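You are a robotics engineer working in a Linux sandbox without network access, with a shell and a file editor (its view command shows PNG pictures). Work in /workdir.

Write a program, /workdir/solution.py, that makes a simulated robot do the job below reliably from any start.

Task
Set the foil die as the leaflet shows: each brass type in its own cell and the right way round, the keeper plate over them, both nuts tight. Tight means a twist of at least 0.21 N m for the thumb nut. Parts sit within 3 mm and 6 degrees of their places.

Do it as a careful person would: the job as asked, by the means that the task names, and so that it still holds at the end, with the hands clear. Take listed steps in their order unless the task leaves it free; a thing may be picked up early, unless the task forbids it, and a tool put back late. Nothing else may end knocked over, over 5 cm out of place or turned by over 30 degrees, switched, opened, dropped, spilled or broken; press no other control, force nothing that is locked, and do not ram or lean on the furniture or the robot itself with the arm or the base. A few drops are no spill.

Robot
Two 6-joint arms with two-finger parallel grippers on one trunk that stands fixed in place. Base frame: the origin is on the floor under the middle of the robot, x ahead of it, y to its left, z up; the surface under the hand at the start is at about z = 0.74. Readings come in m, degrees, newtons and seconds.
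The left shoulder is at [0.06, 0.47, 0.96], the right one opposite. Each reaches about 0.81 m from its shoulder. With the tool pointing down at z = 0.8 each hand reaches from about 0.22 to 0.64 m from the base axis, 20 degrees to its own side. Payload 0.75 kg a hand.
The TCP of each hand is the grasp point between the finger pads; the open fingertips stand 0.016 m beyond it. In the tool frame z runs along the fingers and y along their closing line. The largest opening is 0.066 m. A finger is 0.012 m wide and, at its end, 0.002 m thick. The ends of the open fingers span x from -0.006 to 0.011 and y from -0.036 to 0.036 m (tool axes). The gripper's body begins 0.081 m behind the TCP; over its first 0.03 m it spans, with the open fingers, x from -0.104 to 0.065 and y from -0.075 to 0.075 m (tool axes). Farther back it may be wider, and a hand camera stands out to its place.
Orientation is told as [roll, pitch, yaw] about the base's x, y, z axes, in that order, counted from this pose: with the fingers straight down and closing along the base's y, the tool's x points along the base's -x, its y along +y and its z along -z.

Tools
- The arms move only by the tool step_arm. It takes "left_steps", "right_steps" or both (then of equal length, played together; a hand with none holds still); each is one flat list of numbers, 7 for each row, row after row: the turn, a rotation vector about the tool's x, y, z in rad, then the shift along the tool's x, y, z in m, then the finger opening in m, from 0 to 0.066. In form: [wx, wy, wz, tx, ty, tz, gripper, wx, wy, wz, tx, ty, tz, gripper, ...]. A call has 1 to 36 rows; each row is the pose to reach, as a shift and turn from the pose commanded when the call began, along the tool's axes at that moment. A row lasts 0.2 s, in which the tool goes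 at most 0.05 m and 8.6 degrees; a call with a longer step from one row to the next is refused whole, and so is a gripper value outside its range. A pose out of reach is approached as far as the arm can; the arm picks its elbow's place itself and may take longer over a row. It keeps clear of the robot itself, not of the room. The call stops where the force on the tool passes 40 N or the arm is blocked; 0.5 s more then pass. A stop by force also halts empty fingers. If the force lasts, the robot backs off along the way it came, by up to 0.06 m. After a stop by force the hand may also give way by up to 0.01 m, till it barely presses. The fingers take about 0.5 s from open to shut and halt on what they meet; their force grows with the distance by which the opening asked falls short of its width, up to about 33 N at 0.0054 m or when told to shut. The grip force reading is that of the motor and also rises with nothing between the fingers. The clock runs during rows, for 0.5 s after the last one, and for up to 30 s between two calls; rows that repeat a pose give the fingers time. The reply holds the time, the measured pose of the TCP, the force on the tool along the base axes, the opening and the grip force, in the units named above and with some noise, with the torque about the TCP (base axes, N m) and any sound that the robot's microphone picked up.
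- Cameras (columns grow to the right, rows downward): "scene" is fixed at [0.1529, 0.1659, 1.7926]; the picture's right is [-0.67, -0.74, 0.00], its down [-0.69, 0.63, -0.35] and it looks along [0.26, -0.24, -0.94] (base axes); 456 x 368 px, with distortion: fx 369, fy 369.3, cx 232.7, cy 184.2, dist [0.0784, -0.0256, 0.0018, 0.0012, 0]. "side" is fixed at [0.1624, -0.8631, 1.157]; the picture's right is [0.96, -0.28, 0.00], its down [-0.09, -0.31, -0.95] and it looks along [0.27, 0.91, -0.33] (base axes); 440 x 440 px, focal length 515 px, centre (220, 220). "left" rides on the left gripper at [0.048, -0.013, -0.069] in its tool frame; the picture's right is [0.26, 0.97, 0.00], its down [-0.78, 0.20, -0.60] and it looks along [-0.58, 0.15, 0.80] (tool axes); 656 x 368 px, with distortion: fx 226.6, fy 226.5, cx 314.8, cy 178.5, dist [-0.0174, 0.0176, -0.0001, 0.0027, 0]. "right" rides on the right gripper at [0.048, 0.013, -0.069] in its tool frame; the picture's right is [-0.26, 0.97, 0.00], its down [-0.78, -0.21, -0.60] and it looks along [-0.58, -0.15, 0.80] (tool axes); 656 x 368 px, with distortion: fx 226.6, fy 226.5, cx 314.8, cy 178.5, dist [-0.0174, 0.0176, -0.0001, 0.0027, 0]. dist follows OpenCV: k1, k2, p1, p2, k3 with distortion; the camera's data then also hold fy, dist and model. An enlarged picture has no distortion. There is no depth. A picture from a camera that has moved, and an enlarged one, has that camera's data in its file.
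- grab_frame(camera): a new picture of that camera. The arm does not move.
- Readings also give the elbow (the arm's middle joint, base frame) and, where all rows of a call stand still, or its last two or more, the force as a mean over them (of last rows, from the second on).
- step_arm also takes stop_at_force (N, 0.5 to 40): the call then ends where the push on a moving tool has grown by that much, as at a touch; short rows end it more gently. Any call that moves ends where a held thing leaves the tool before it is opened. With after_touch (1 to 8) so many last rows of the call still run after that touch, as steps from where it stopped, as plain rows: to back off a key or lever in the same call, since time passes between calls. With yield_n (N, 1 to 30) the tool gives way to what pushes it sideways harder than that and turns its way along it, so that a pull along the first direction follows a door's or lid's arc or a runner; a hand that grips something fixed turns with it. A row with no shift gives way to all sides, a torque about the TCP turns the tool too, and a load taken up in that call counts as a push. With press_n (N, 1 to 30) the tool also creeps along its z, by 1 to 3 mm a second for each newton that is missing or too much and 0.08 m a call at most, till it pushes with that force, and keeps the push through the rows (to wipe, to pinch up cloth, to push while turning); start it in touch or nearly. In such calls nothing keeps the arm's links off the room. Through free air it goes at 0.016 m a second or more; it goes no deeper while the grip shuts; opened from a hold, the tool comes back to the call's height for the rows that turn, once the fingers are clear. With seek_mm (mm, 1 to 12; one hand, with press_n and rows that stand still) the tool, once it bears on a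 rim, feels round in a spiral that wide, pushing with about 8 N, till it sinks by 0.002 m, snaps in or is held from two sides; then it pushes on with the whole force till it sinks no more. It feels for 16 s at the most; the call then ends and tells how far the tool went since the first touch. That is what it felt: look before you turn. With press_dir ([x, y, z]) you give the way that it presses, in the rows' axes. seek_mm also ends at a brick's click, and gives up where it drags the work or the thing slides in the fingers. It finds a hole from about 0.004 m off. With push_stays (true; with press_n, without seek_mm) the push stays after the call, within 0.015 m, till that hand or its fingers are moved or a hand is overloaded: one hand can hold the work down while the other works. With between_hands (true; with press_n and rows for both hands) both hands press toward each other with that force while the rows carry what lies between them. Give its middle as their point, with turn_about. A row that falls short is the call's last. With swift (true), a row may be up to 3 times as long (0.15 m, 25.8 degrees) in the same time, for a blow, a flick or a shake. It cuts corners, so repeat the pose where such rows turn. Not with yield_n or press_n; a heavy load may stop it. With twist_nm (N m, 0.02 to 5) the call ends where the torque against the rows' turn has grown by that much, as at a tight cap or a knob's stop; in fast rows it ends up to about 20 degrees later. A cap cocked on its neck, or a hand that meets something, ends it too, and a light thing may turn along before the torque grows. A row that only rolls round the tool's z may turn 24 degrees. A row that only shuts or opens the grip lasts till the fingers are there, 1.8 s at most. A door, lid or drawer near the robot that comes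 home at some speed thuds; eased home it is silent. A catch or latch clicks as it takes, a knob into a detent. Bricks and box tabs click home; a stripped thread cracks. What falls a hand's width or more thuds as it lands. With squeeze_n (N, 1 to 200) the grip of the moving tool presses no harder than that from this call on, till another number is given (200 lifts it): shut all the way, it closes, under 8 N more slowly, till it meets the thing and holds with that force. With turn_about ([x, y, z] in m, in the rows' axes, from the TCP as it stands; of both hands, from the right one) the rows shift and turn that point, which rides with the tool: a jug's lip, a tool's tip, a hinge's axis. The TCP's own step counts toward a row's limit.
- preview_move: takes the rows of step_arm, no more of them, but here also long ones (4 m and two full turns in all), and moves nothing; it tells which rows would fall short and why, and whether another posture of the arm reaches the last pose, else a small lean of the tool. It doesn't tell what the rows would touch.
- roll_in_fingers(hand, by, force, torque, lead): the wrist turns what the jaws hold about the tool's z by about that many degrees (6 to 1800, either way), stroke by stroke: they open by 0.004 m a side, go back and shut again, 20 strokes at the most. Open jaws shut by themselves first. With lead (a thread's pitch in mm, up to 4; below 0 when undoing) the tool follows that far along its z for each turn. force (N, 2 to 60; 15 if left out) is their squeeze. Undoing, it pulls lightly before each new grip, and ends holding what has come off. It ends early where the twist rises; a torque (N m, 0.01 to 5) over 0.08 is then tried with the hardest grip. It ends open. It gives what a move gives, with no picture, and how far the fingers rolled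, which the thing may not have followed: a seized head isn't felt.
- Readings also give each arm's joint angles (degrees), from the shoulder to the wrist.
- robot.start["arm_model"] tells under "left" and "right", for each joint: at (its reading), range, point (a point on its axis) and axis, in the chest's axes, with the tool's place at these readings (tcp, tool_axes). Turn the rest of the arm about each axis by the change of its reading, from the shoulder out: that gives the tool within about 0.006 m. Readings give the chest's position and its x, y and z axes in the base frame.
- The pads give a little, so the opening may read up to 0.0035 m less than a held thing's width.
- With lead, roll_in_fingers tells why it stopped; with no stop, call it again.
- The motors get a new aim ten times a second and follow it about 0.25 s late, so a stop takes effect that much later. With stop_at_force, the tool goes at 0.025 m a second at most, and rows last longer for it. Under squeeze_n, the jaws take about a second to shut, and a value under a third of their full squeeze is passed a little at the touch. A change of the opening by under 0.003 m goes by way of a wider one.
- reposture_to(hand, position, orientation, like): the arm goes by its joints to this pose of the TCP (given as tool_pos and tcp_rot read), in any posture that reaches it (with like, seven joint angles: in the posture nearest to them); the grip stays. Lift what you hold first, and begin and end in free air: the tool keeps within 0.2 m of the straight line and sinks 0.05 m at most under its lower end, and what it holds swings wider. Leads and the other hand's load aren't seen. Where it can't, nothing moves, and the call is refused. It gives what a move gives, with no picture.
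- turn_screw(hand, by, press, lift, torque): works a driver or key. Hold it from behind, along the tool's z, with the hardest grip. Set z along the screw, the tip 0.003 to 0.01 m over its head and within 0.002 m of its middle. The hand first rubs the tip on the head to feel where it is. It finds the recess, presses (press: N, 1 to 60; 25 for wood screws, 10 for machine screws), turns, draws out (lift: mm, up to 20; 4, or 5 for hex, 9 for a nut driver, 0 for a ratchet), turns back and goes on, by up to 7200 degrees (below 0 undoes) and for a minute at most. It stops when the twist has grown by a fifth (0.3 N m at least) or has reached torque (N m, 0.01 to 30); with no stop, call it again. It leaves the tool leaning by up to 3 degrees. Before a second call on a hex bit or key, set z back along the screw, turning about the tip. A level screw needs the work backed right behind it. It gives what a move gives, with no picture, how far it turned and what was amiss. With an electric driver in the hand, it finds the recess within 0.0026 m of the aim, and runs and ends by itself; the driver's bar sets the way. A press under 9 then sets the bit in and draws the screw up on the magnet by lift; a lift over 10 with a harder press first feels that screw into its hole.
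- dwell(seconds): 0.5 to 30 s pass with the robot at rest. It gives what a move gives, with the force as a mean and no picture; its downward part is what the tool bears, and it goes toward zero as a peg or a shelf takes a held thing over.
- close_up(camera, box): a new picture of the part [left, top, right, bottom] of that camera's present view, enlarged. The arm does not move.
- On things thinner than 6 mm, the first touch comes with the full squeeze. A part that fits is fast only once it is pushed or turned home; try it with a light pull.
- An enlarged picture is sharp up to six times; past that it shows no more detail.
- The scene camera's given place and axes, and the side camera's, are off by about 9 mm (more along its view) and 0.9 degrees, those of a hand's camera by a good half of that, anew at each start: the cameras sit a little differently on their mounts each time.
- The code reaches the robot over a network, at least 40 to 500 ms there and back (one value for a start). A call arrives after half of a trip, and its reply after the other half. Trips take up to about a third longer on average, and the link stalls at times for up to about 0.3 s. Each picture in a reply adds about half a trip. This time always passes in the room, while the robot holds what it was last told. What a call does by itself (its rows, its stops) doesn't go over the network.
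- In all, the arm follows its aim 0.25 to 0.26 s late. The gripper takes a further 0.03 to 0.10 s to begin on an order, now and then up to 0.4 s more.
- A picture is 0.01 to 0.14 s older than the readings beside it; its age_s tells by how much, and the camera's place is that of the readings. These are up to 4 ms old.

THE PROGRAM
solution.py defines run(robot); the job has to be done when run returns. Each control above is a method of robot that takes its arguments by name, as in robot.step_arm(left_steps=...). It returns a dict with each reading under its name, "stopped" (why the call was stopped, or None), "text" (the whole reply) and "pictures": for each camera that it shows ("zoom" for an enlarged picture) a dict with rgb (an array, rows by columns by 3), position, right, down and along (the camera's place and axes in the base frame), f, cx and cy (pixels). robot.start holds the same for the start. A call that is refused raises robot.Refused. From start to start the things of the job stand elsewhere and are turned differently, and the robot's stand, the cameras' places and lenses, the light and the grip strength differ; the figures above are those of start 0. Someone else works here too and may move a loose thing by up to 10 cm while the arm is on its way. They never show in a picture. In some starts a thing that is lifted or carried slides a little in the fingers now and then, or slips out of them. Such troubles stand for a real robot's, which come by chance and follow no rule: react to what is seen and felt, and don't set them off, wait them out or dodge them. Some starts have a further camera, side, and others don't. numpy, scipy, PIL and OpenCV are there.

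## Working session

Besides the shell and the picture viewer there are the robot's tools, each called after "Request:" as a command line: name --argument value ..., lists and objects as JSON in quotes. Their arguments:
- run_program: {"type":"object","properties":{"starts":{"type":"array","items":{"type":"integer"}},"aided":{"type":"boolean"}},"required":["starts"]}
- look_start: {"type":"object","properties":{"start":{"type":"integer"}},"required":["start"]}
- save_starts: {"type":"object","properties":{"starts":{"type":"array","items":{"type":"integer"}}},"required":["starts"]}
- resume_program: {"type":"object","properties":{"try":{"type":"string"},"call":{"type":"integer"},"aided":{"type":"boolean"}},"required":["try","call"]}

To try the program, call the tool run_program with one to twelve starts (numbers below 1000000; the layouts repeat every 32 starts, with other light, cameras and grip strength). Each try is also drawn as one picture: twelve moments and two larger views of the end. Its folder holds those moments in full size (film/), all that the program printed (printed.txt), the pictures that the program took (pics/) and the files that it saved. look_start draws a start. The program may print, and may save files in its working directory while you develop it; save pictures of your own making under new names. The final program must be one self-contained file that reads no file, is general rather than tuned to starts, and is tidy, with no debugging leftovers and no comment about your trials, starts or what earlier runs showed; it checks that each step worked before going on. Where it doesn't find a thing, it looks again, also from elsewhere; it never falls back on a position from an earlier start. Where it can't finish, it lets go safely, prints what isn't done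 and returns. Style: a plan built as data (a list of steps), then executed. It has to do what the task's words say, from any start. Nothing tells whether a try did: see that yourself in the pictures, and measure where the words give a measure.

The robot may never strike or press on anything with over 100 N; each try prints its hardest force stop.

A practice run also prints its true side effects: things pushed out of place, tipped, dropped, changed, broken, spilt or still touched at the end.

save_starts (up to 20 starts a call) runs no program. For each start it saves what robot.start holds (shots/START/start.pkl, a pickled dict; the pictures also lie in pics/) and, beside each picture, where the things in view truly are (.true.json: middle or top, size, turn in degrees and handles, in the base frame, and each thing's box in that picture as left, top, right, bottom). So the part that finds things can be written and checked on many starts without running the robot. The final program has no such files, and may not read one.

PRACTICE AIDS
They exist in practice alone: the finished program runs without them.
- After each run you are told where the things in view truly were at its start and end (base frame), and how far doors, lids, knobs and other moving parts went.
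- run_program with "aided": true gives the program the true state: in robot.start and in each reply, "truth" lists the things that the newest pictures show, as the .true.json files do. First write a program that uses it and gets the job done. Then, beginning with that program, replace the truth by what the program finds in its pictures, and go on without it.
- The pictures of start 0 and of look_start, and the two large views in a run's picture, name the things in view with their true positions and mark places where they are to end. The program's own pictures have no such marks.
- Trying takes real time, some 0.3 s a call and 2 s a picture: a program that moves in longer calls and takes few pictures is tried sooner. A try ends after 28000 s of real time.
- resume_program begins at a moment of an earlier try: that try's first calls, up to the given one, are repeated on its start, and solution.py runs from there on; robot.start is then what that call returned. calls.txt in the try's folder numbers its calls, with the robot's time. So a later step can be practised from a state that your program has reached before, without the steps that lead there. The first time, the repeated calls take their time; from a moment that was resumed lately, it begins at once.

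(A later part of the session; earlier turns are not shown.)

Request:
run_program --starts '[0]' --aided true

```text
start 0: the program ran to its end; ended at 4 s after 9 calls; force stops 0; side effects: none; picture: runs/003_start0/film.png
truly, at the start (base frame, m): letter b type middle [0.372, -0.122, 0.754], turned -167.0 degrees; letter r type middle [0.516, 0.156, 0.754], turned 156.0 degrees; letter i type middle [0.562, 0.253, 0.754], turned -106.0 degrees; letter m type middle [0.24, -0.216, 0.754], turned -161.0 degrees; letter c type middle [0.341, 0.047, 0.754], turned 51.0 degrees; letter a type middle [0.393, -0.324, 0.754], turned -10.0 degrees; letter s type middle [0.477, 0.31, 0.754], turned -162.0 degrees; letter k type middle [0.523, -0.333, 0.754], turned 62.0 degrees; diamond type middle [0.411, 0.233, 0.754], turned -119.0 degrees; letter n type middle [0.484, -0.246, 0.754], turned -14.0 degrees; letter o type middle [0.481, 0.218, 0.754], turned -81.0 degrees; figure eight type middle [0.466, -0.298, 0.754], turned -99.0 degrees; diamond type middle [0.577, 0.205, 0.754], turned -85.0 degrees; keeper plate middle [0.633, -0.018, 0.761], turned -85.0 degrees; thumb nut middle [0.651, 0.158, 0.75], turned -102.0 degrees; thumb nut middle [0.601, -0.228, 0.75], turned -83.0 degrees
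truly, at the end (base frame, m): letter b type middle [0.372, -0.122, 0.754], turned -167.0 degrees; letter r type middle [0.516, 0.156, 0.754], turned 156.0 degrees; letter i type middle [0.562, 0.253, 0.754], turned -106.0 degrees; letter m type middle [0.24, -0.216, 0.754], turned -161.0 degrees; letter c type middle [0.341, 0.047, 0.754], turned 51.0 degrees; letter a type middle [0.393, -0.324, 0.754], turned -10.0 degrees; letter s type middle [0.477, 0.31, 0.754], turned -162.0 degrees; letter k type middle [0.523, -0.333, 0.754], turned 62.0 degrees; diamond type middle [0.411, 0.233, 0.754], turned -119.0 degrees; letter n type middle [0.484, -0.246, 0.754], turned -14.0 degrees; letter o type middle [0.481, 0.218, 0.754], turned -81.0 degrees; figure eight type middle [0.466, -0.298, 0.754], turned -99.0 degrees; diamond type middle [0.577, 0.205, 0.754], turned -85.0 degrees; keeper plate middle [0.633, -0.018, 0.761], turned -85.0 degrees; thumb nut middle [0.651, 0.158, 0.75], turned -102.0 degrees; thumb nut middle [0.601, -0.228, 0.75], turned -83.0 degrees
a zoom {'position': array([0.2836, 0.1147, 1.1234]), 'right': array([-0.2569,  0.9664,  0.0105]), 'down': array([0.7799, 0.2009, 0.5927]), 'along': array([ 0.5707,  0.1605, -0.8053]), 'f': 525.1, 'cx': 410.3, 'cy': -49.9, 'age_s': 0.031, 'rgb': (373, 656, 3)}
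2.32 times; it has an f, cx and cy of its own
b zoom {'position': array([0.2835, 0.115 , 1.1238]), 'right': array([-0.2569,  0.9664,  0.0136]), 'down': array([0.781 , 0.1991, 0.5919]), 'along': array([ 0.5693,  0.1627, -0.8059]), 'f': 1117.0, 'cx': 749.8, 'cy': -428.3, 'age_s': 0.026, 'rgb': (373, 656, 3)}
c zoom {'position': array([0.2835, 0.1149, 1.1239]), 'right': array([-0.2568,  0.9664,  0.0135]), 'down': array([0.7809, 0.1992, 0.592 ]), 'along': array([ 0.5694,  0.1626, -0.8058]), 'f': 1115.8, 'cx': 303.8, 'cy': -427.1, 'age_s': 0.025, 'rgb': (373, 656, 3)}
d zoom {'position': array([0.2835, 0.1149, 1.1239]), 'right': array([-0.2568,  0.9664,  0.0133]), 'down': array([0.7809, 0.1992, 0.5921]), 'along': array([ 0.5695,  0.1625, -0.8058]), 'f': 1115.8, 'cx': 699.3, 'cy': -130.8, 'age_s': 0.034, 'rgb': (373, 656, 3)}
e zoom {'position': array([0.2835, 0.1149, 1.124 ]), 'right': array([-0.2568,  0.9664,  0.0132]), 'down': array([0.7808, 0.1993, 0.5922]), 'along': array([ 0.5696,  0.1624, -0.8057]), 'f': 1120.7, 'cx': 278.2, 'cy': -131.4, 'age_s': 0.046, 'rgb': (373, 656, 3)}
f zoom {'position': array([0.2835, 0.1149, 1.1241]), 'right': array([-0.2567,  0.9664,  0.0131]), 'down': array([0.7808, 0.1993, 0.5922]), 'along': array([ 0.5697,  0.1623, -0.8057]), 'f': 701.2, 'cx': 639.7, 'cy': 384.1, 'age_s': 0.024, 'rgb': (373, 656, 3)}
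g zoom {'position': array([0.1529, 0.1659, 1.7926]), 'right': array([-0.6741, -0.7386,  0.    ]), 'down': array([-0.6913,  0.6309, -0.3521]), 'along': array([ 0.2601, -0.2374, -0.936 ]), 'f': 771.7, 'cx': 477.5, 'cy': 318.6, 'age_s': 0.03, 'rgb': (373, 456, 3)}
h zoom {'position': array([ 0.1624, -0.8631,  1.157 ]), 'right': array([ 0.9588, -0.2842,  0.    ]), 'down': array([-0.0925, -0.312 , -0.9456]), 'along': array([ 0.2687,  0.9066, -0.3254]), 'f': 1030.9, 'cx': 80.0, 'cy': 120.0, 'age_s': 0.036, 'rgb': (440, 440, 3)}
i zoom {'position': array([ 0.1624, -0.8631,  1.157 ]), 'right': array([ 0.9588, -0.2842,  0.    ]), 'down': array([-0.0925, -0.312 , -0.9456]), 'along': array([ 0.2687,  0.9066, -0.3254]), 'f': 2267.9, 'cx': -44.0, 'cy': -308.0, 'age_s': 0.048, 'rgb': (440, 440, 3)}
```

```bash
cd /workdir; ls -R runs/003_start0 | head -60; cat runs/003_start0/calls.txt; cd runs/003_start0; python3 -c "
import cv2,numpy as np,glob
f=lambda n:cv2.resize(cv2.imread(glob.glob('**/'+n+'_zoom.png',recursive=True)[0])[::-1,::-1],None,fx=1.5,fy=1.5,interpolation=cv2.INTER_CUBIC)
cv2.imwrite('/workdir/v/a.png',np.vstack([np.hstack([f('c'),f('b')]),np.hstack([f('e'),f('d')])]))
"
```

```text
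runs/003_start0:
a_zoom.png
b_zoom.png
c_zoom.png
calls.txt
d_zoom.png
e_zoom.png
f_zoom.png
film
film.png
g_zoom.png
h_zoom.png
i_zoom.png
pics
printed.txt
solution.py

runs/003_start0/film:
00_0s.png
01_0s.png
02_0s.png
03_0s.png
04_0s.png
05_0s.png
06_4s.png
07_4s.png
08_4s.png
09_4s.png
10_4s.png
11_4s.png

runs/003_start0/pics:
000_left.json
000_left.png
000_right.json
000_right.png
000_scene.json
000_scene.png
000_side.json
000_side.png
001_zoom.json
001_zoom.png
002_zoom.json
002_zoom.png
003_zoom.json
003_zoom.png
004_zoom.json
004_zoom.png
005_zoom.json
005_zoom.png
006_zoom.json
006_zoom.png
007_zoom.json
007_zoom.png
008_zoom.json
008_zoom.png
009_zoom.json
009_zoom.png
1 0.1 s close_up
2 0.6 s close_up
3 1.0 s close_up
4 1.4 s close_up
5 1.8 s close_up
6 2.1 s close_up
7 2.6 s close_up
8 3.0 s close_up
9 3.4 s close_up
```

View /workdir/v/a.png

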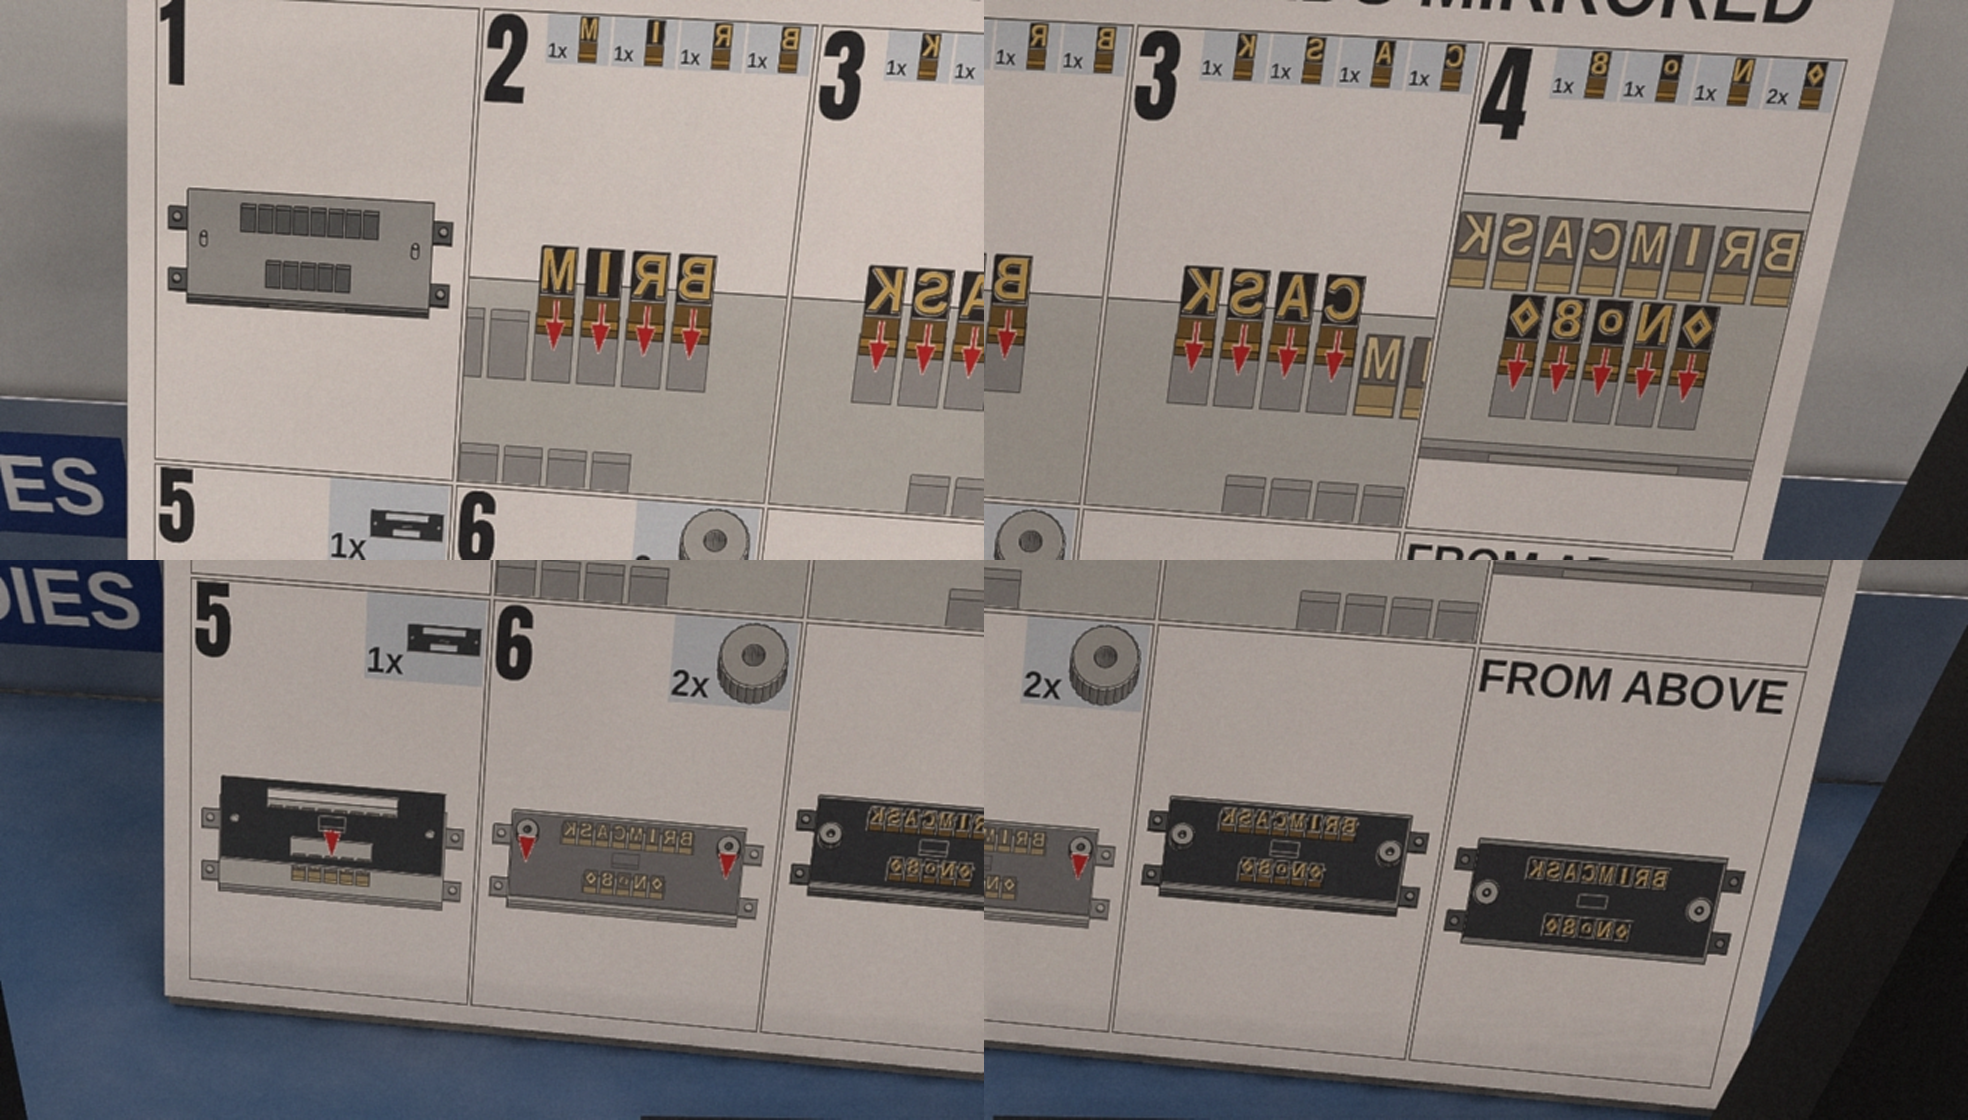

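View /workdir/runs/003_start0/film.png

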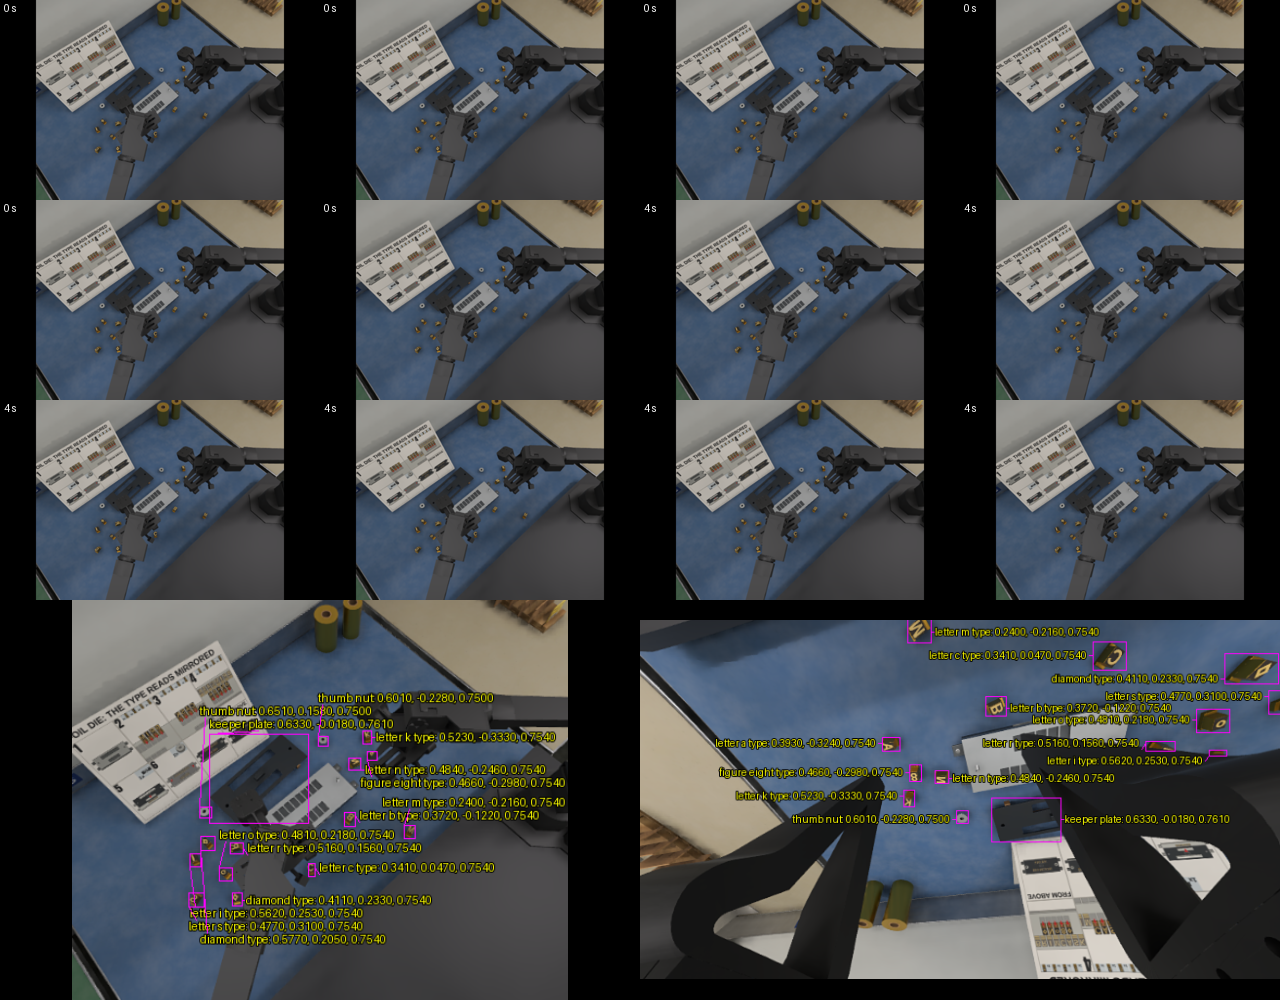

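```bash
cd /workdir/runs/003_start0; python3 -c "
import cv2,numpy as np,glob
f=lambda n,s:cv2.resize(cv2.imread(n+'_zoom.png'),None,fx=s,fy=s,interpolation=cv2.INTER_CUBIC)
a=np.hstack([f('h',2),f('i',2)]); b=f('f',1760/656)
cv2.imwrite('/workdir/v/a.png',np.vstack([a,b[:,:1760]]))
"; cat pics/006_zoom.json
```

```text
{"position": [0.2835, 0.1149, 1.1241], "right": [-0.2567, 0.9664, 0.0131], "down": [0.7808, 0.1993, 0.5922], "along": [0.5697, 0.1623, -0.8057], "f": 701.2, "cx": 639.7, "cy": 384.1, "age_s": 0.024}
```

View /workdir/v/a.png

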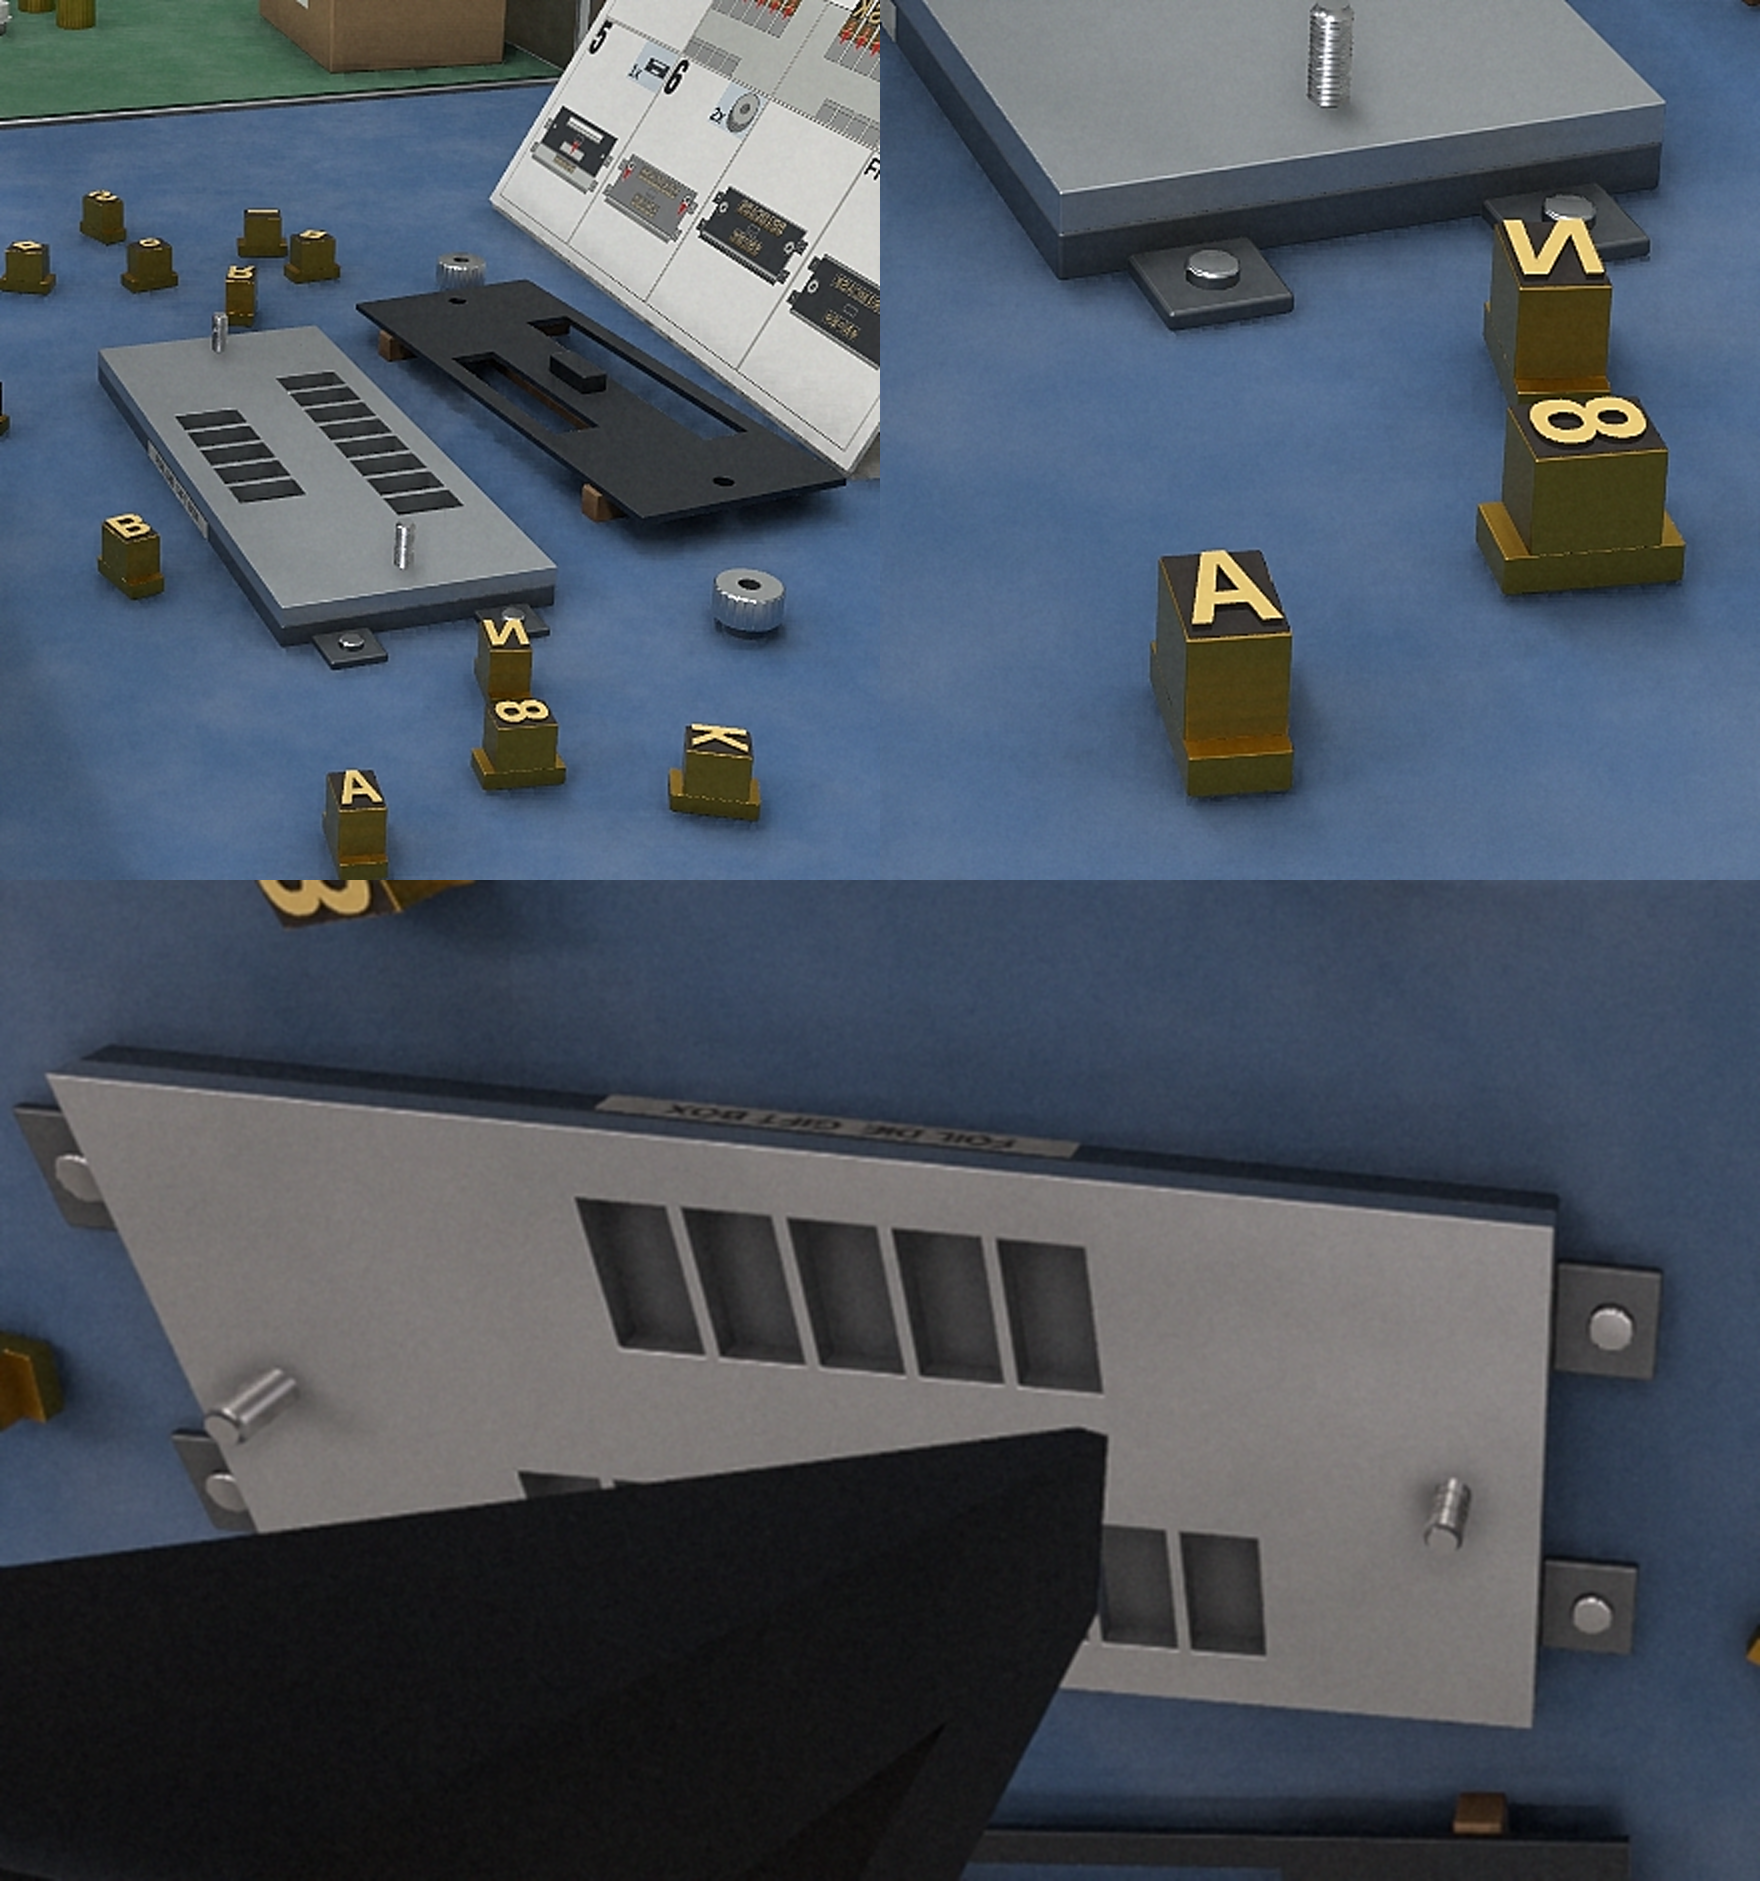

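```bash
cd /workdir; cat > exp.py <<'E'
import numpy as np, cv2, pickle, time
from scipy.spatial.transform import Rotation as Rot
R0=np.diag([-1.,1,-1])
def rpy(r): return Rot.from_euler('xyz',r,degrees=True).as_matrix()@R0
def T(R,p):
    M=np.eye(4);M[:3,:3]=R;M[:3,3]=p;return M
def pose(r,h): return T(rpy(r[h+'_tcp_rot']),r[h+'_tool_pos'])
def P(p,r): return T(rpy(r),p)
class X:
    def __init__(s,robot):
        s.r=robot; s.last=robot.start; s.log=[('start',{},robot.start)]
        s.cmd={h:pose(robot.start,h) for h in('left','right')}
        s.g={'left':.066,'right':.066}
    def call(s,name,**k):
        t=time.time()
        r=getattr(s.r,name)(**k)
        s.log.append((name,dict(k,cmd={h:c.copy() for h,c in s.cmd.items()}),r))
        if 'left_tool_pos' in r: s.last=r
        s.dt=time.time()-t
        return r
    def go(s,h,G,g=None,v=.03,w=7,hold=0,**k):
        if g is None:g=s.g[h]
        D=np.linalg.inv(s.cmd[h])@G
        rv=Rot.from_matrix(D[:3,:3]).as_rotvec()
        n=int(max(1,np.ceil(np.linalg.norm(D[:3,3])/v),np.ceil(np.degrees(np.linalg.norm(rv))/w)))
        rows=[]
        for i in list(range(1,n+1))+[n]*hold: rows+=list(rv*i/n)+list(D[:3,3]*i/n)+[g]
        s.cmd[h]=G.copy(); s.g[h]=g
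        r=s.call('step_arm',**{h+'_steps':[float(x) for x in rows]},**k)
        return r
    def show(s,h,tag=''):
        r=s.last; M=pose(r,h); C=s.cmd[h]
        print(tag,'t',r['time'],'err',np.round((M[:3,3]-C[:3,3])*1000,1),np.round(np.degrees(Rot.from_matrix(M[:3,:3]@C[:3,:3].T).as_rotvec()),1),'F',r[h+'_contact_force'],'q',r[h+'_joint angles'],'o',r[h+'_opening'],r['stopped'],list(r['pictures']),'%.1fs'%s.dt)
    def save(s): pickle.dump(s.log,open('log.pkl','wb'))
E
cat > solution.py <<'E'
import sys; sys.path.insert(0,'/workdir')
from exp import *
def run(robot):
    x=X(robot)
    x.go('right',P([.35,-.35,1.0],[0,0,0])); x.show('right')
    r=x.go('left',P([.48,.0,.95],[0,0,0])); x.show('left'); print(r['text']); print(r.keys())
    x.call('grab_frame',camera='left'); print(x.dt)
    x.call('dwell',seconds=1); x.show('left')
    x.go('left',P([.48,.0,.88],[0,0,-90])); x.show('left')
    x.call('dwell',seconds=1); x.show('left')
    x.call('grab_frame',camera='left')
    for i in range(8):
        x.go('left',P([.48+.001*(i+1),.0,.88],[0,0,-90])); x.show('left','x+')
    for i in range(10):
        x.go('left',P([.488-.001*(i+1),.0,.88],[0,0,-90])); x.show('left','x-')
    x.go('left',P([.48,.0,.83],[0,0,-90]),g=0.022,hold=3); x.show('left')
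    x.call('grab_frame',camera='left')
    x.call('close_up',camera='left',box=[200,60,440,240])
    x.call('close_up',camera='side',box=[160,180,340,360])
    x.save()
E
```

```text
(no output)
```

Request:
run_program --starts '[0]'

```text
start 0: the program ran to its end; ended at 33 s after 29 calls; force stops 0; side effects: none; picture: runs/004_start0/film.png
truly, at the start (base frame, m): letter b type middle [0.372, -0.122, 0.754], turned -167.0 degrees; letter r type middle [0.516, 0.156, 0.754], turned 156.0 degrees; letter i type middle [0.562, 0.253, 0.754], turned -106.0 degrees; letter m type middle [0.24, -0.216, 0.754], turned -161.0 degrees; letter c type middle [0.341, 0.047, 0.754], turned 51.0 degrees; letter a type middle [0.393, -0.324, 0.754], turned -10.0 degrees; letter s type middle [0.477, 0.31, 0.754], turned -162.0 degrees; letter k type middle [0.523, -0.333, 0.754], turned 62.0 degrees; diamond type middle [0.411, 0.233, 0.754], turned -119.0 degrees; letter n type middle [0.484, -0.246, 0.754], turned -14.0 degrees; letter o type middle [0.481, 0.218, 0.754], turned -81.0 degrees; figure eight type middle [0.466, -0.298, 0.754], turned -99.0 degrees; diamond type middle [0.577, 0.205, 0.754], turned -85.0 degrees; keeper plate middle [0.633, -0.018, 0.761], turned -85.0 degrees; thumb nut middle [0.651, 0.158, 0.75], turned -102.0 degrees; thumb nut middle [0.601, -0.228, 0.75], turned -83.0 degrees
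truly, at the end (base frame, m): letter b type middle [0.372, -0.122, 0.754], turned -167.0 degrees; letter r type middle [0.516, 0.156, 0.754], turned 156.0 degrees; letter i type middle [0.562, 0.253, 0.754], turned -106.0 degrees; letter m type middle [0.24, -0.216, 0.754], turned -161.0 degrees; letter c type middle [0.341, 0.047, 0.754], turned 51.0 degrees; letter a type middle [0.393, -0.324, 0.754], turned -10.0 degrees; letter s type middle [0.477, 0.31, 0.754], turned -162.0 degrees; letter k type middle [0.523, -0.333, 0.754], turned 62.0 degrees; diamond type middle [0.411, 0.233, 0.754], turned -119.0 degrees; letter n type middle [0.484, -0.246, 0.754], turned -14.0 degrees; letter o type middle [0.481, 0.218, 0.754], turned -81.0 degrees; figure eight type middle [0.466, -0.298, 0.754], turned -99.0 degrees; diamond type middle [0.577, 0.205, 0.754], turned -85.0 degrees; keeper plate middle [0.633, -0.018, 0.761], turned -85.0 degrees; thumb nut middle [0.651, 0.158, 0.75], turned -102.0 degrees; thumb nut middle [0.601, -0.228, 0.75], turned -83.0 degrees
, 0.0, 44.0, 0.1, 89.4, -40.5] o 0.066 None [] 0.5s
x+ t 13.9 err [-57.9  48.   21.3] [1.3 1.3 0.2] F [2.6, -4.7, -1.8] q [49.2, 48.5, 0.0, 43.9, 0.1, 89.4, -40.6] o 0.066 None [] 0.5s
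x+ t 14.9 err [-57.9  47.3  23.8] [1.1 1.1 0.3] F [-6.7, 6.7, -5.2] q [49.1, 48.6, 0.0, 43.5, 0.1, 89.5, -40.7] o 0.066 None [] 0.5s
x+ t 16.0 err [-57.3  47.2  25.6] [0.9 1.  0.3] F [-7.9, 7.6, -5.2] q [49.0, 48.6, 0.0, 43.0, 0.1, 89.8, -40.8] o 0.066 None [] 0.6s
x+ t 17.0 err [-57.4  46.2  28.9] [0.6 0.8 0.2] F [-10.5, 11.3, -4.4] q [49.0, 48.6, 0.0, 42.3, 0.1, 90.1, -40.9] o 0.066 None [] 0.5s
x+ t 17.9 err [-57.6  46.5  31.8] [ 0.6  0.6 -0.2] F [-10.6, 11.4, -4.6] q [49.0, 48.7, 0.0, 41.7, 0.0, 90.6, -41.3] o 0.066 None [] 1.0s
x+ t 19.1 err [-57.9  45.9  33.5] [ 0.5  0.5 -0.2] F [-12.5, 13.7, -3.7] q [48.9, 48.7, 0.0, 41.3, 0.0, 90.7, -41.4] o 0.066 None [] 0.5s
x+ t 20.1 err [-57.8  45.5  36.5] [ 0.3  0.3 -0.2] F [-13.7, 15.5, -3.8] q [48.9, 48.8, 0.0, 40.6, 0.0, 91.1, -41.4] o 0.066 None [] 0.5s
x- t 21.0 err [-56.7  45.6  36.7] [ 0.3  0.3 -0.2] F [-11.1, 11.5, -2.7] q [48.9, 48.8, 0.0, 40.6, 0.0, 91.1, -41.4] o 0.066 None [] 0.5s
x- t 22.0 err [-55.7  45.7  36.7] [ 0.3  0.3 -0.2] F [2.7, -3.5, 1.6] q [48.9, 48.7, 0.0, 40.7, 0.0, 91.1, -41.4] o 0.066 None [] 0.5s
x- t 22.9 err [-55.   46.5  34.4] [ 0.5  0.5 -0.2] F [8.9, -8.9, 3.5] q [48.9, 48.7, 0.0, 41.2, 0.0, 90.8, -41.4] o 0.066 None [] 0.5s
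x- t 23.9 err [-55.   47.4  31.7] [ 0.6  0.6 -0.2] F [10.1, -11.3, 4.1] q [48.9, 48.6, 0.0, 41.8, 0.0, 90.5, -41.4] o 0.066 None [] 1.0s
x- t 24.8 err [-54.1  47.4  31.5] [ 0.7  0.6 -0.2] F [9.6, -10.6, 2.2] q [48.9, 48.6, 0.0, 41.9, 0.0, 90.5, -41.4] o 0.066 None [] 0.5s
x- t 25.8 err [-54.3  48.2  28.1] [ 0.9  0.9 -0.2] F [12.3, -12.1, 3.3] q [48.9, 48.5, 0.0, 42.6, 0.0, 90.1, -41.3] o 0.066 None [] 0.5s
x- t 26.8 err [-53.9  48.5  26.8] [ 1.1  1.  -0.2] F [12.3, -14.0, 2.5] q [48.9, 48.5, 0.0, 43.0, 0.0, 90.0, -41.3] o 0.066 None [] 0.5s
x- t 27.7 err [-54.6  48.5  25.4] [ 1.2  1.1 -0.2] F [12.7, -15.1, 3.2] q [49.1, 48.4, 0.0, 43.4, 0.0, 89.9, -41.2] o 0.066 None [] 0.5s
x- t 28.7 err [-53.7  48.3  25.2] [ 1.2  1.1 -0.2] F [13.6, -14.8, 2.7] q [49.1, 48.4, 0.0, 43.5, 0.0, 89.7, -41.1] o 0.066 None [] 0.5s
x- t 29.6 err [-54.   48.1  23.2] [ 1.3  1.2 -0.2] F [13.7, -16.0, 2.4] q [49.2, 48.4, 0.0, 43.9, 0.0, 89.5, -41.0] o 0.066 None [] 1.0s
 t 31.4 err [-53.8  45.3  41.9] [-0.2 -0.2 -0.2] F [3.2, -3.5, 4.3] q [49.2, 48.0, 0.0, 50.5, 0.0, 81.2, -41.0] o 0.0216 None [] 0.8s
```

```bash
cd /workdir/runs/004_start0; head -50 printed.txt | cut -c1-400; ls pics
```

```text
 t 2.1 err [ 1.   3.3 -2.5] [ 0.1  0.9 -0. ] F [9.2, 4.3, 3.0] q [22.7, -6.2, 0.0, 109.2, 0.5, 77.8, 22.5] o 0.066 None [] 1.1s
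 t 4.1 err [-56.8  44.9  37. ] [ 0.6  0.5 -0.2] F [-2.6, 2.5, 0.0] q [49.5, 55.3, 0.0, 14.2, 0.0, 111.3, 49.2] o 0.066 None [] 1.1s
time: 4.1
left_tool_pos: [0.4232, 0.0449, 0.987]
left_tcp_rot: [0.6, 0.5, -0.2]
left_contact_force: [-2.6, 2.5, 0.0]
left_torque: [0.19, 0.25, -0.03]
left_opening: 0.066
left_grip_force: 0.1
left_joint angles: [49.5, 55.3, 0.0, 14.2, 0.0, 111.3, 49.2]
left_elbow: [0.2421, 0.257, 1.0819]
left hand out of reach, approached as far as the arm can: row 6 (row 6: the arm is stretched; short by 0.025 m and 0.0 degrees)
right_tool_pos: [0.3511, -0.3475, 0.997]
right_tcp_rot: [0.1, 0.9, -0.1]
right_contact_force: [8.4, 4.0, 2.3]
right_torque: [-0.18, 0.28, 0.03]
right_opening: 0.066
right_grip_force: 0.0
right_joint angles: [22.5, -6.3, 0.0, 109.4, 0.5, 77.7, 22.4]
right_elbow: [0.0842, -0.46, 1.265]
left joints allow a turn about the tool's z of: [220.0, -120.0]
chest position: [0.0001, 0.0, 0.96]
chest axes: [[1.0, 0.0, 0.0], [0.0, 1.0, 0.0], [0.0, 0.0, 1.0]]
dict_keys(['stopped', 'text', 'time', 'left_tool_pos', 'left_tcp_rot', 'left_contact_force', 'left_torque', 'left_opening', 'left_grip_force', 'left_joint angles', 'left_elbow', 'left hand out of reach, approached as far as the arm can', 'right_tool_pos', 'right_tcp_rot', 'right_contact_force', 'right_torque', 'right_opening', 'right_grip_force', 'right_joint angles', 'right_elbow', "left joints a
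1.1260442733764648
 t 6.5 err [-55.5  44.   40.2] [-0.  -0.1 -0.2] F [-4.7, 5.1, 0.4] q [49.5, 55.1, 0.0, 14.1, 0.0, 110.8, 49.2] o 0.066 None [] 0.9s
 t 9.8 err [-57.2  47.2  20.7] [1.4 1.4 0.3] F [15.5, -18.5, 0.7] q [49.3, 48.6, 0.0, 43.9, 0.1, 89.5, -40.4] o 0.066 None [] 2.1s
 t 11.6 err [-57.   47.3  20.8] [1.4 1.4 0.3] F [13.4, -16.0, 1.9] q [49.3, 48.6, 0.0, 44.0, 0.1, 89.4, -40.5] o 0.066 None [] 0.8s
x+ t 12.9 err [-57.8  47.4  21.1] [1.4 1.4 0.2] F [2.3, -1.8, -4.0] q [49.3, 48.6, 0.0, 44.0, 0.1, 89.4, -40.5] o 0.066 None [] 0.5s
x+ t 13.9 err [-57.9  48.   21.3] [1.3 1.3 0.2] F [2.6, -4.7, -1.8] q [49.2, 48.5, 0.0, 43.9, 0.1, 89.4, -40.6] o 0.066 None [] 0.5s
x+ t 14.9 err [-57.9  47.3  23.8] [1.1 1.1 0.3] F [-6.7, 6.7, -5.2] q [49.1, 48.6, 0.0, 43.5, 0.1, 89.5, -40.7] o 0.066 None [] 0.5s
x+ t 16.0 err [-57.3  47.2  25.6] [0.9 1.  0.3] F [-7.9, 7.6, -5.2] q [49.0, 48.6, 0.0, 43.0, 0.1, 89.8, -40.8] o 0.066 None [] 0.6s
x+ t 17.0 err [-57.4  46.2  28.9] [0.6 0.8 0.2] F [-10.5, 11.3, -4.4] q [49.0, 48.6, 0.0, 42.3, 0.1, 90.1, -40.9] o 0.066 None [] 0.5s
x+ t 17.9 err [-57.6  46.5  31.8] [ 0.6  0.6 -0.2] F [-10.6, 11.4, -4.6] q [49.0, 48.7, 0.0, 41.7, 0.0, 90.6, -41.3] o 0.066 None [] 1.0s
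x+ t 19.1 err [-57.9  45.9  33.5] [ 0.5  0.5 -0.2] F [-12.5, 13.7, -3.7] q [48.9, 48.7, 0.0, 41.3, 0.0, 90.7, -41.4] o 0.066 None [] 0.5s
x+ t 20.1 err [-57.8  45.5  36.5] [ 0.3  0.3 -0.2] F [-13.7, 15.5, -3.8] q [48.9, 48.8, 0.0, 40.6, 0.0, 91.1, -41.4] o 0.066 None [] 0.5s
x- t 21.0 err [-56.7  45.6  36.7] [ 0.3  0.3 -0.2] F [-11.1, 11.5, -2.7] q [48.9, 48.8, 0.0, 40.6, 0.0, 91.1, -41.4] o 0.066 None [] 0.5s
x- t 22.0 err [-55.7  45.7  36.7] [ 0.3  0.3 -0.2] F [2.7, -3.5, 1.6] q [48.9, 48.7, 0.0, 40.7, 0.0, 91.1, -41.4] o 0.066 None [] 0.5s
x- t 22.9 err [-55.   46.5  34.4] [ 0.5  0.5 -0.2] F [8.9, -8.9, 3.5] q [48.9, 48.7, 0.0, 41.2, 0.0, 90.8, -41.4] o 0.066 None [] 0.5s
x- t 23.9 err [-55.   47.4  31.7] [ 0.6  0.6 -0.2] F [10.1, -11.3, 4.1] q [48.9, 48.6, 0.0, 41.8, 0.0, 90.5, -41.4] o 0.066 None [] 1.0s
x- t 24.8 err [-54.1  47.4  31.5] [ 0.7  0.6 -0.2] F [9.6, -10.6, 2.2] q [48.9, 48.6, 0.0, 41.9, 0.0, 90.5, -41.4] o 0.066 None [] 0.5s
x- t 25.8 err [-54.3  48.2  28.1] [ 0.9  0.9 -0.2] F [12.3, -12.1, 3.3] q [48.9, 48.5, 0.0, 42.6, 0.0, 90.1, -41.3] o 0.066 None [] 0.5s
x- t 26.8 err [-53.9  48.5  26.8] [ 1.1  1.  -0.2] F [12.3, -14.0, 2.5] q [48.9, 48.5, 0.0, 43.0, 0.0, 90.0, -41.3] o 0.066 None [] 0.5s
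x- t 27.7 err [-54.6  48.5  25.4] [ 1.2  1.1 -0.2] F [12.7, -15.1, 3.2] q [49.1, 48.4, 0.0, 43.4, 0.0, 89.9, -41.2] o 0.066 None [] 0.5s
x- t 28.7 err [-53.7  48.3  25.2] [ 1.2  1.1 -0.2] F [13.6, -14.8, 2.7] q [49.1, 48.4, 0.0, 43.5, 0.0, 89.7, -41.1] o 0.066 None [] 0.5s
x- t 29.6 err [-54.   48.1  23.2] [ 1.3  1.2 -0.2] F [13.7, -16.0, 2.4] q [49.2, 48.4, 0.0, 43.9, 0.0, 89.5, -41.0] o 0.066 None [] 1.0s
 t 31.4 err [-53.8  45.3  41.9] [-0.2 -0.2 -0.2] F [3.2, -3.5, 4.3] q [49.2, 48.0, 0.0, 50.5, 0.0, 81.2, -41.0] o 0.0216 None [] 0.8s
000_left.json
000_left.png
000_right.json
000_right.png
000_scene.json
000_scene.png
000_side.json
000_side.png
003_left.json
003_left.png
009_left.json
009_left.png
032_left.json
032_left.png
033_zoom.json
033_zoom.png
034_zoom.json
034_zoom.png
```

```bash
cd /workdir/runs/004_start0; python3 -c "
import cv2,numpy as np,glob
f=lambda n,s:cv2.resize(cv2.imread('pics/'+n+'.png'),None,fx=s,fy=s,interpolation=cv2.INTER_CUBIC)
a=np.hstack([f('009_left',1),f('032_left',1)]); b=np.hstack([cv2.resize(f('033_zoom',1),(656,373)),np.zeros((373,656,3),np.uint8)])
o=np.vstack([a,b]); o[368:,656:656+373]=cv2.resize(f('034_zoom',1),(373,373))
cv2.imwrite('/workdir/v/a.png',o)
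"; cd /workdir; python3 -c "
import pickle,numpy as np
for s in range(0,32,4):
    d=pickle.load(open(f'shots/{s}/start.pkl','rb'))
    for h in 'left','right':
        m=d['arm_model'][h]; p=np.array(m['point'])
        print(s,h,p[1],np.linalg.norm(p[3]-p[1]).round(4),np.linalg.norm(p[5]-p[3]).round(4),np.linalg.norm(np.array(m['tcp'])-p[5]).round(4),m['range'][1],m['range'][5], {k:d['pictures'][h][k] for k in ('f','fy','cx','cy')},d['pictures'][h]['dist'],d['pictures'][h]['rgb'].shape)
    print({k:d['pictures']['scene'][k] for k in ('f','position')},d['pictures']['scene']['rgb'].shape,d['pictures']['side']['position'])
"
```

```text
0 left [0.06 0.47 0.  ] 0.3059 0.3 0.1997 [-104.0, 70.0] [-105.0, 126.0] {'f': 226.6, 'fy': 226.5, 'cx': 314.8, 'cy': 178.5} [-0.0174  0.0176 -0.0001  0.0027  0.    ] (368, 656, 3)
0 right [ 0.06 -0.47  0.  ] 0.3058 0.3 0.1997 [-104.0, 70.0] [-105.0, 126.0] {'f': 226.6, 'fy': 226.5, 'cx': 314.8, 'cy': 178.5} [-0.0174  0.0176 -0.0001  0.0027  0.    ] (368, 656, 3)
{'f': 369.0, 'position': array([0.1529, 0.1659, 1.7926])} (368, 456, 3) [ 0.1624 -0.8631  1.157 ]
4 left [0.06 0.47 0.  ] 0.3059 0.3 0.1997 [-104.0, 70.0] [-105.0, 126.0] {'f': 226.6, 'fy': 226.5, 'cx': 314.8, 'cy': 178.5} [-0.0174  0.0176 -0.0001  0.0027  0.    ] (368, 656, 3)
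4 right [ 0.06 -0.47  0.  ] 0.3059 0.3 0.1998 [-104.0, 70.0] [-105.0, 126.0] {'f': 226.6, 'fy': 226.5, 'cx': 314.8, 'cy': 178.5} [-0.0174  0.0176 -0.0001  0.0027  0.    ] (368, 656, 3)
{'f': 398.2, 'position': array([0.2301, 0.1206, 1.729 ])} (368, 456, 3) [0.0552 1.0094 1.2267]
8 left [0.06 0.47 0.  ] 0.3059 0.3 0.1998 [-104.0, 70.0] [-105.0, 126.0] {'f': 226.6, 'fy': 226.5, 'cx': 314.8, 'cy': 178.5} [-0.0174  0.0176 -0.0001  0.0027  0.    ] (368, 656, 3)
8 right [ 0.06 -0.47  0.  ] 0.3059 0.3 0.1997 [-104.0, 70.0] [-105.0, 126.0] {'f': 226.6, 'fy': 226.5, 'cx': 314.8, 'cy': 178.5} [-0.0174  0.0176 -0.0001  0.0027  0.    ] (368, 656, 3)
{'f': 394.2, 'position': array([0.3857, 0.1376, 1.7881])} (368, 456, 3) [ 0.1959 -1.1657  1.2121]
12 left [0.06 0.47 0.  ] 0.3058 0.3 0.1997 [-104.0, 70.0] [-105.0, 126.0] {'f': 226.6, 'fy': 226.5, 'cx': 314.8, 'cy': 178.5} [-0.0174  0.0176 -0.0001  0.0027  0.    ] (368, 656, 3)
12 right [ 0.06 -0.47  0.  ] 0.3059 0.3 0.1997 [-104.0, 70.0] [-105.0, 126.0] {'f': 226.6, 'fy': 226.5, 'cx': 314.8, 'cy': 178.5} [-0.0174  0.0176 -0.0001  0.0027  0.    ] (368, 656, 3)
{'f': 369.9, 'position': array([ 0.5011, -0.1982,  1.8146])} (368, 456, 3) [0.2352 0.7164 1.0985]
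16 left [0.06 0.47 0.  ] 0.3058 0.3 0.1997 [-104.0, 70.0] [-105.0, 126.0] {'f': 226.6, 'fy': 226.5, 'cx': 314.8, 'cy': 178.5} [-0.0174  0.0176 -0.0001  0.0027  0.    ] (368, 656, 3)
16 right [ 0.06 -0.47  0.  ] 0.3059 0.3 0.1997 [-104.0, 70.0] [-105.0, 126.0] {'f': 226.6, 'fy': 226.5, 'cx': 314.8, 'cy': 178.5} [-0.0174  0.0176 -0.0001  0.0027  0.    ] (368, 656, 3)
{'f': 379.3, 'position': array([0.1464, 0.1257, 1.7567])} (368, 456, 3) [0.2442 0.8169 1.0804]
20 left [0.06 0.47 0.  ] 0.3059 0.3 0.1997 [-104.0, 70.0] [-105.0, 126.0] {'f': 226.6, 'fy': 226.5, 'cx': 314.8, 'cy': 178.5} [-0.0174  0.0176 -0.0001  0.0027  0.    ] (368, 656, 3)
20 right [ 0.06 -0.47  0.  ] 0.3058 0.3 0.1998 [-104.0, 70.0] [-105.0, 126.0] {'f': 226.6, 'fy': 226.5, 'cx': 314.8, 'cy': 178.5} [-0.0174  0.0176 -0.0001  0.0027  0.    ] (368, 656, 3)
{'f': 313.1, 'position': array([ 0.3057, -0.1124,  1.7753])} (368, 456, 3) [0.1133 0.7089 1.2199]
24 left [0.06 0.47 0.  ] 0.3059 0.3 0.1997 [-104.0, 70.0] [-105.0, 126.0] {'f': 226.6, 'fy': 226.5, 'cx': 314.8, 'cy': 178.5} [-0.0174  0.0176 -0.0001  0.0027  0.    ] (368, 656, 3)
24 right [ 0.06 -0.47  0.  ] 0.3059 0.2999 0.1997 [-104.0, 70.0] [-105.0, 126.0] {'f': 226.6, 'fy': 226.5, 'cx': 314.8, 'cy': 178.5} [-0.0174  0.0176 -0.0001  0.0027  0.    ] (368, 656, 3)
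{'f': 428.3, 'position': array([0.3182, 0.2576, 1.7339])} (368, 456, 3) [ 0.2715 -0.8209  1.0966]
28 left [0.06 0.47 0.  ] 0.3058 0.3 0.1998 [-104.0, 70.0] [-105.0, 126.0] {'f': 226.6, 'fy': 226.5, 'cx': 314.8, 'cy': 178.5} [-0.0174  0.0176 -0.0001  0.0027  0.    ] (368, 656, 3)
28 right [ 0.06 -0.47  0.  ] 0.3058 0.3 0.1998 [-104.0, 70.0] [-105.0, 126.0] {'f': 226.6, 'fy': 226.5, 'cx': 314.8, 'cy': 178.5} [-0.0174  0.0176 -0.0001  0.0027  0.    ] (368, 656, 3)
{'f': 382.0, 'position': array([0.3159, 0.1885, 1.7764])} (368, 456, 3) [0.1222 1.118  1.2651]
```

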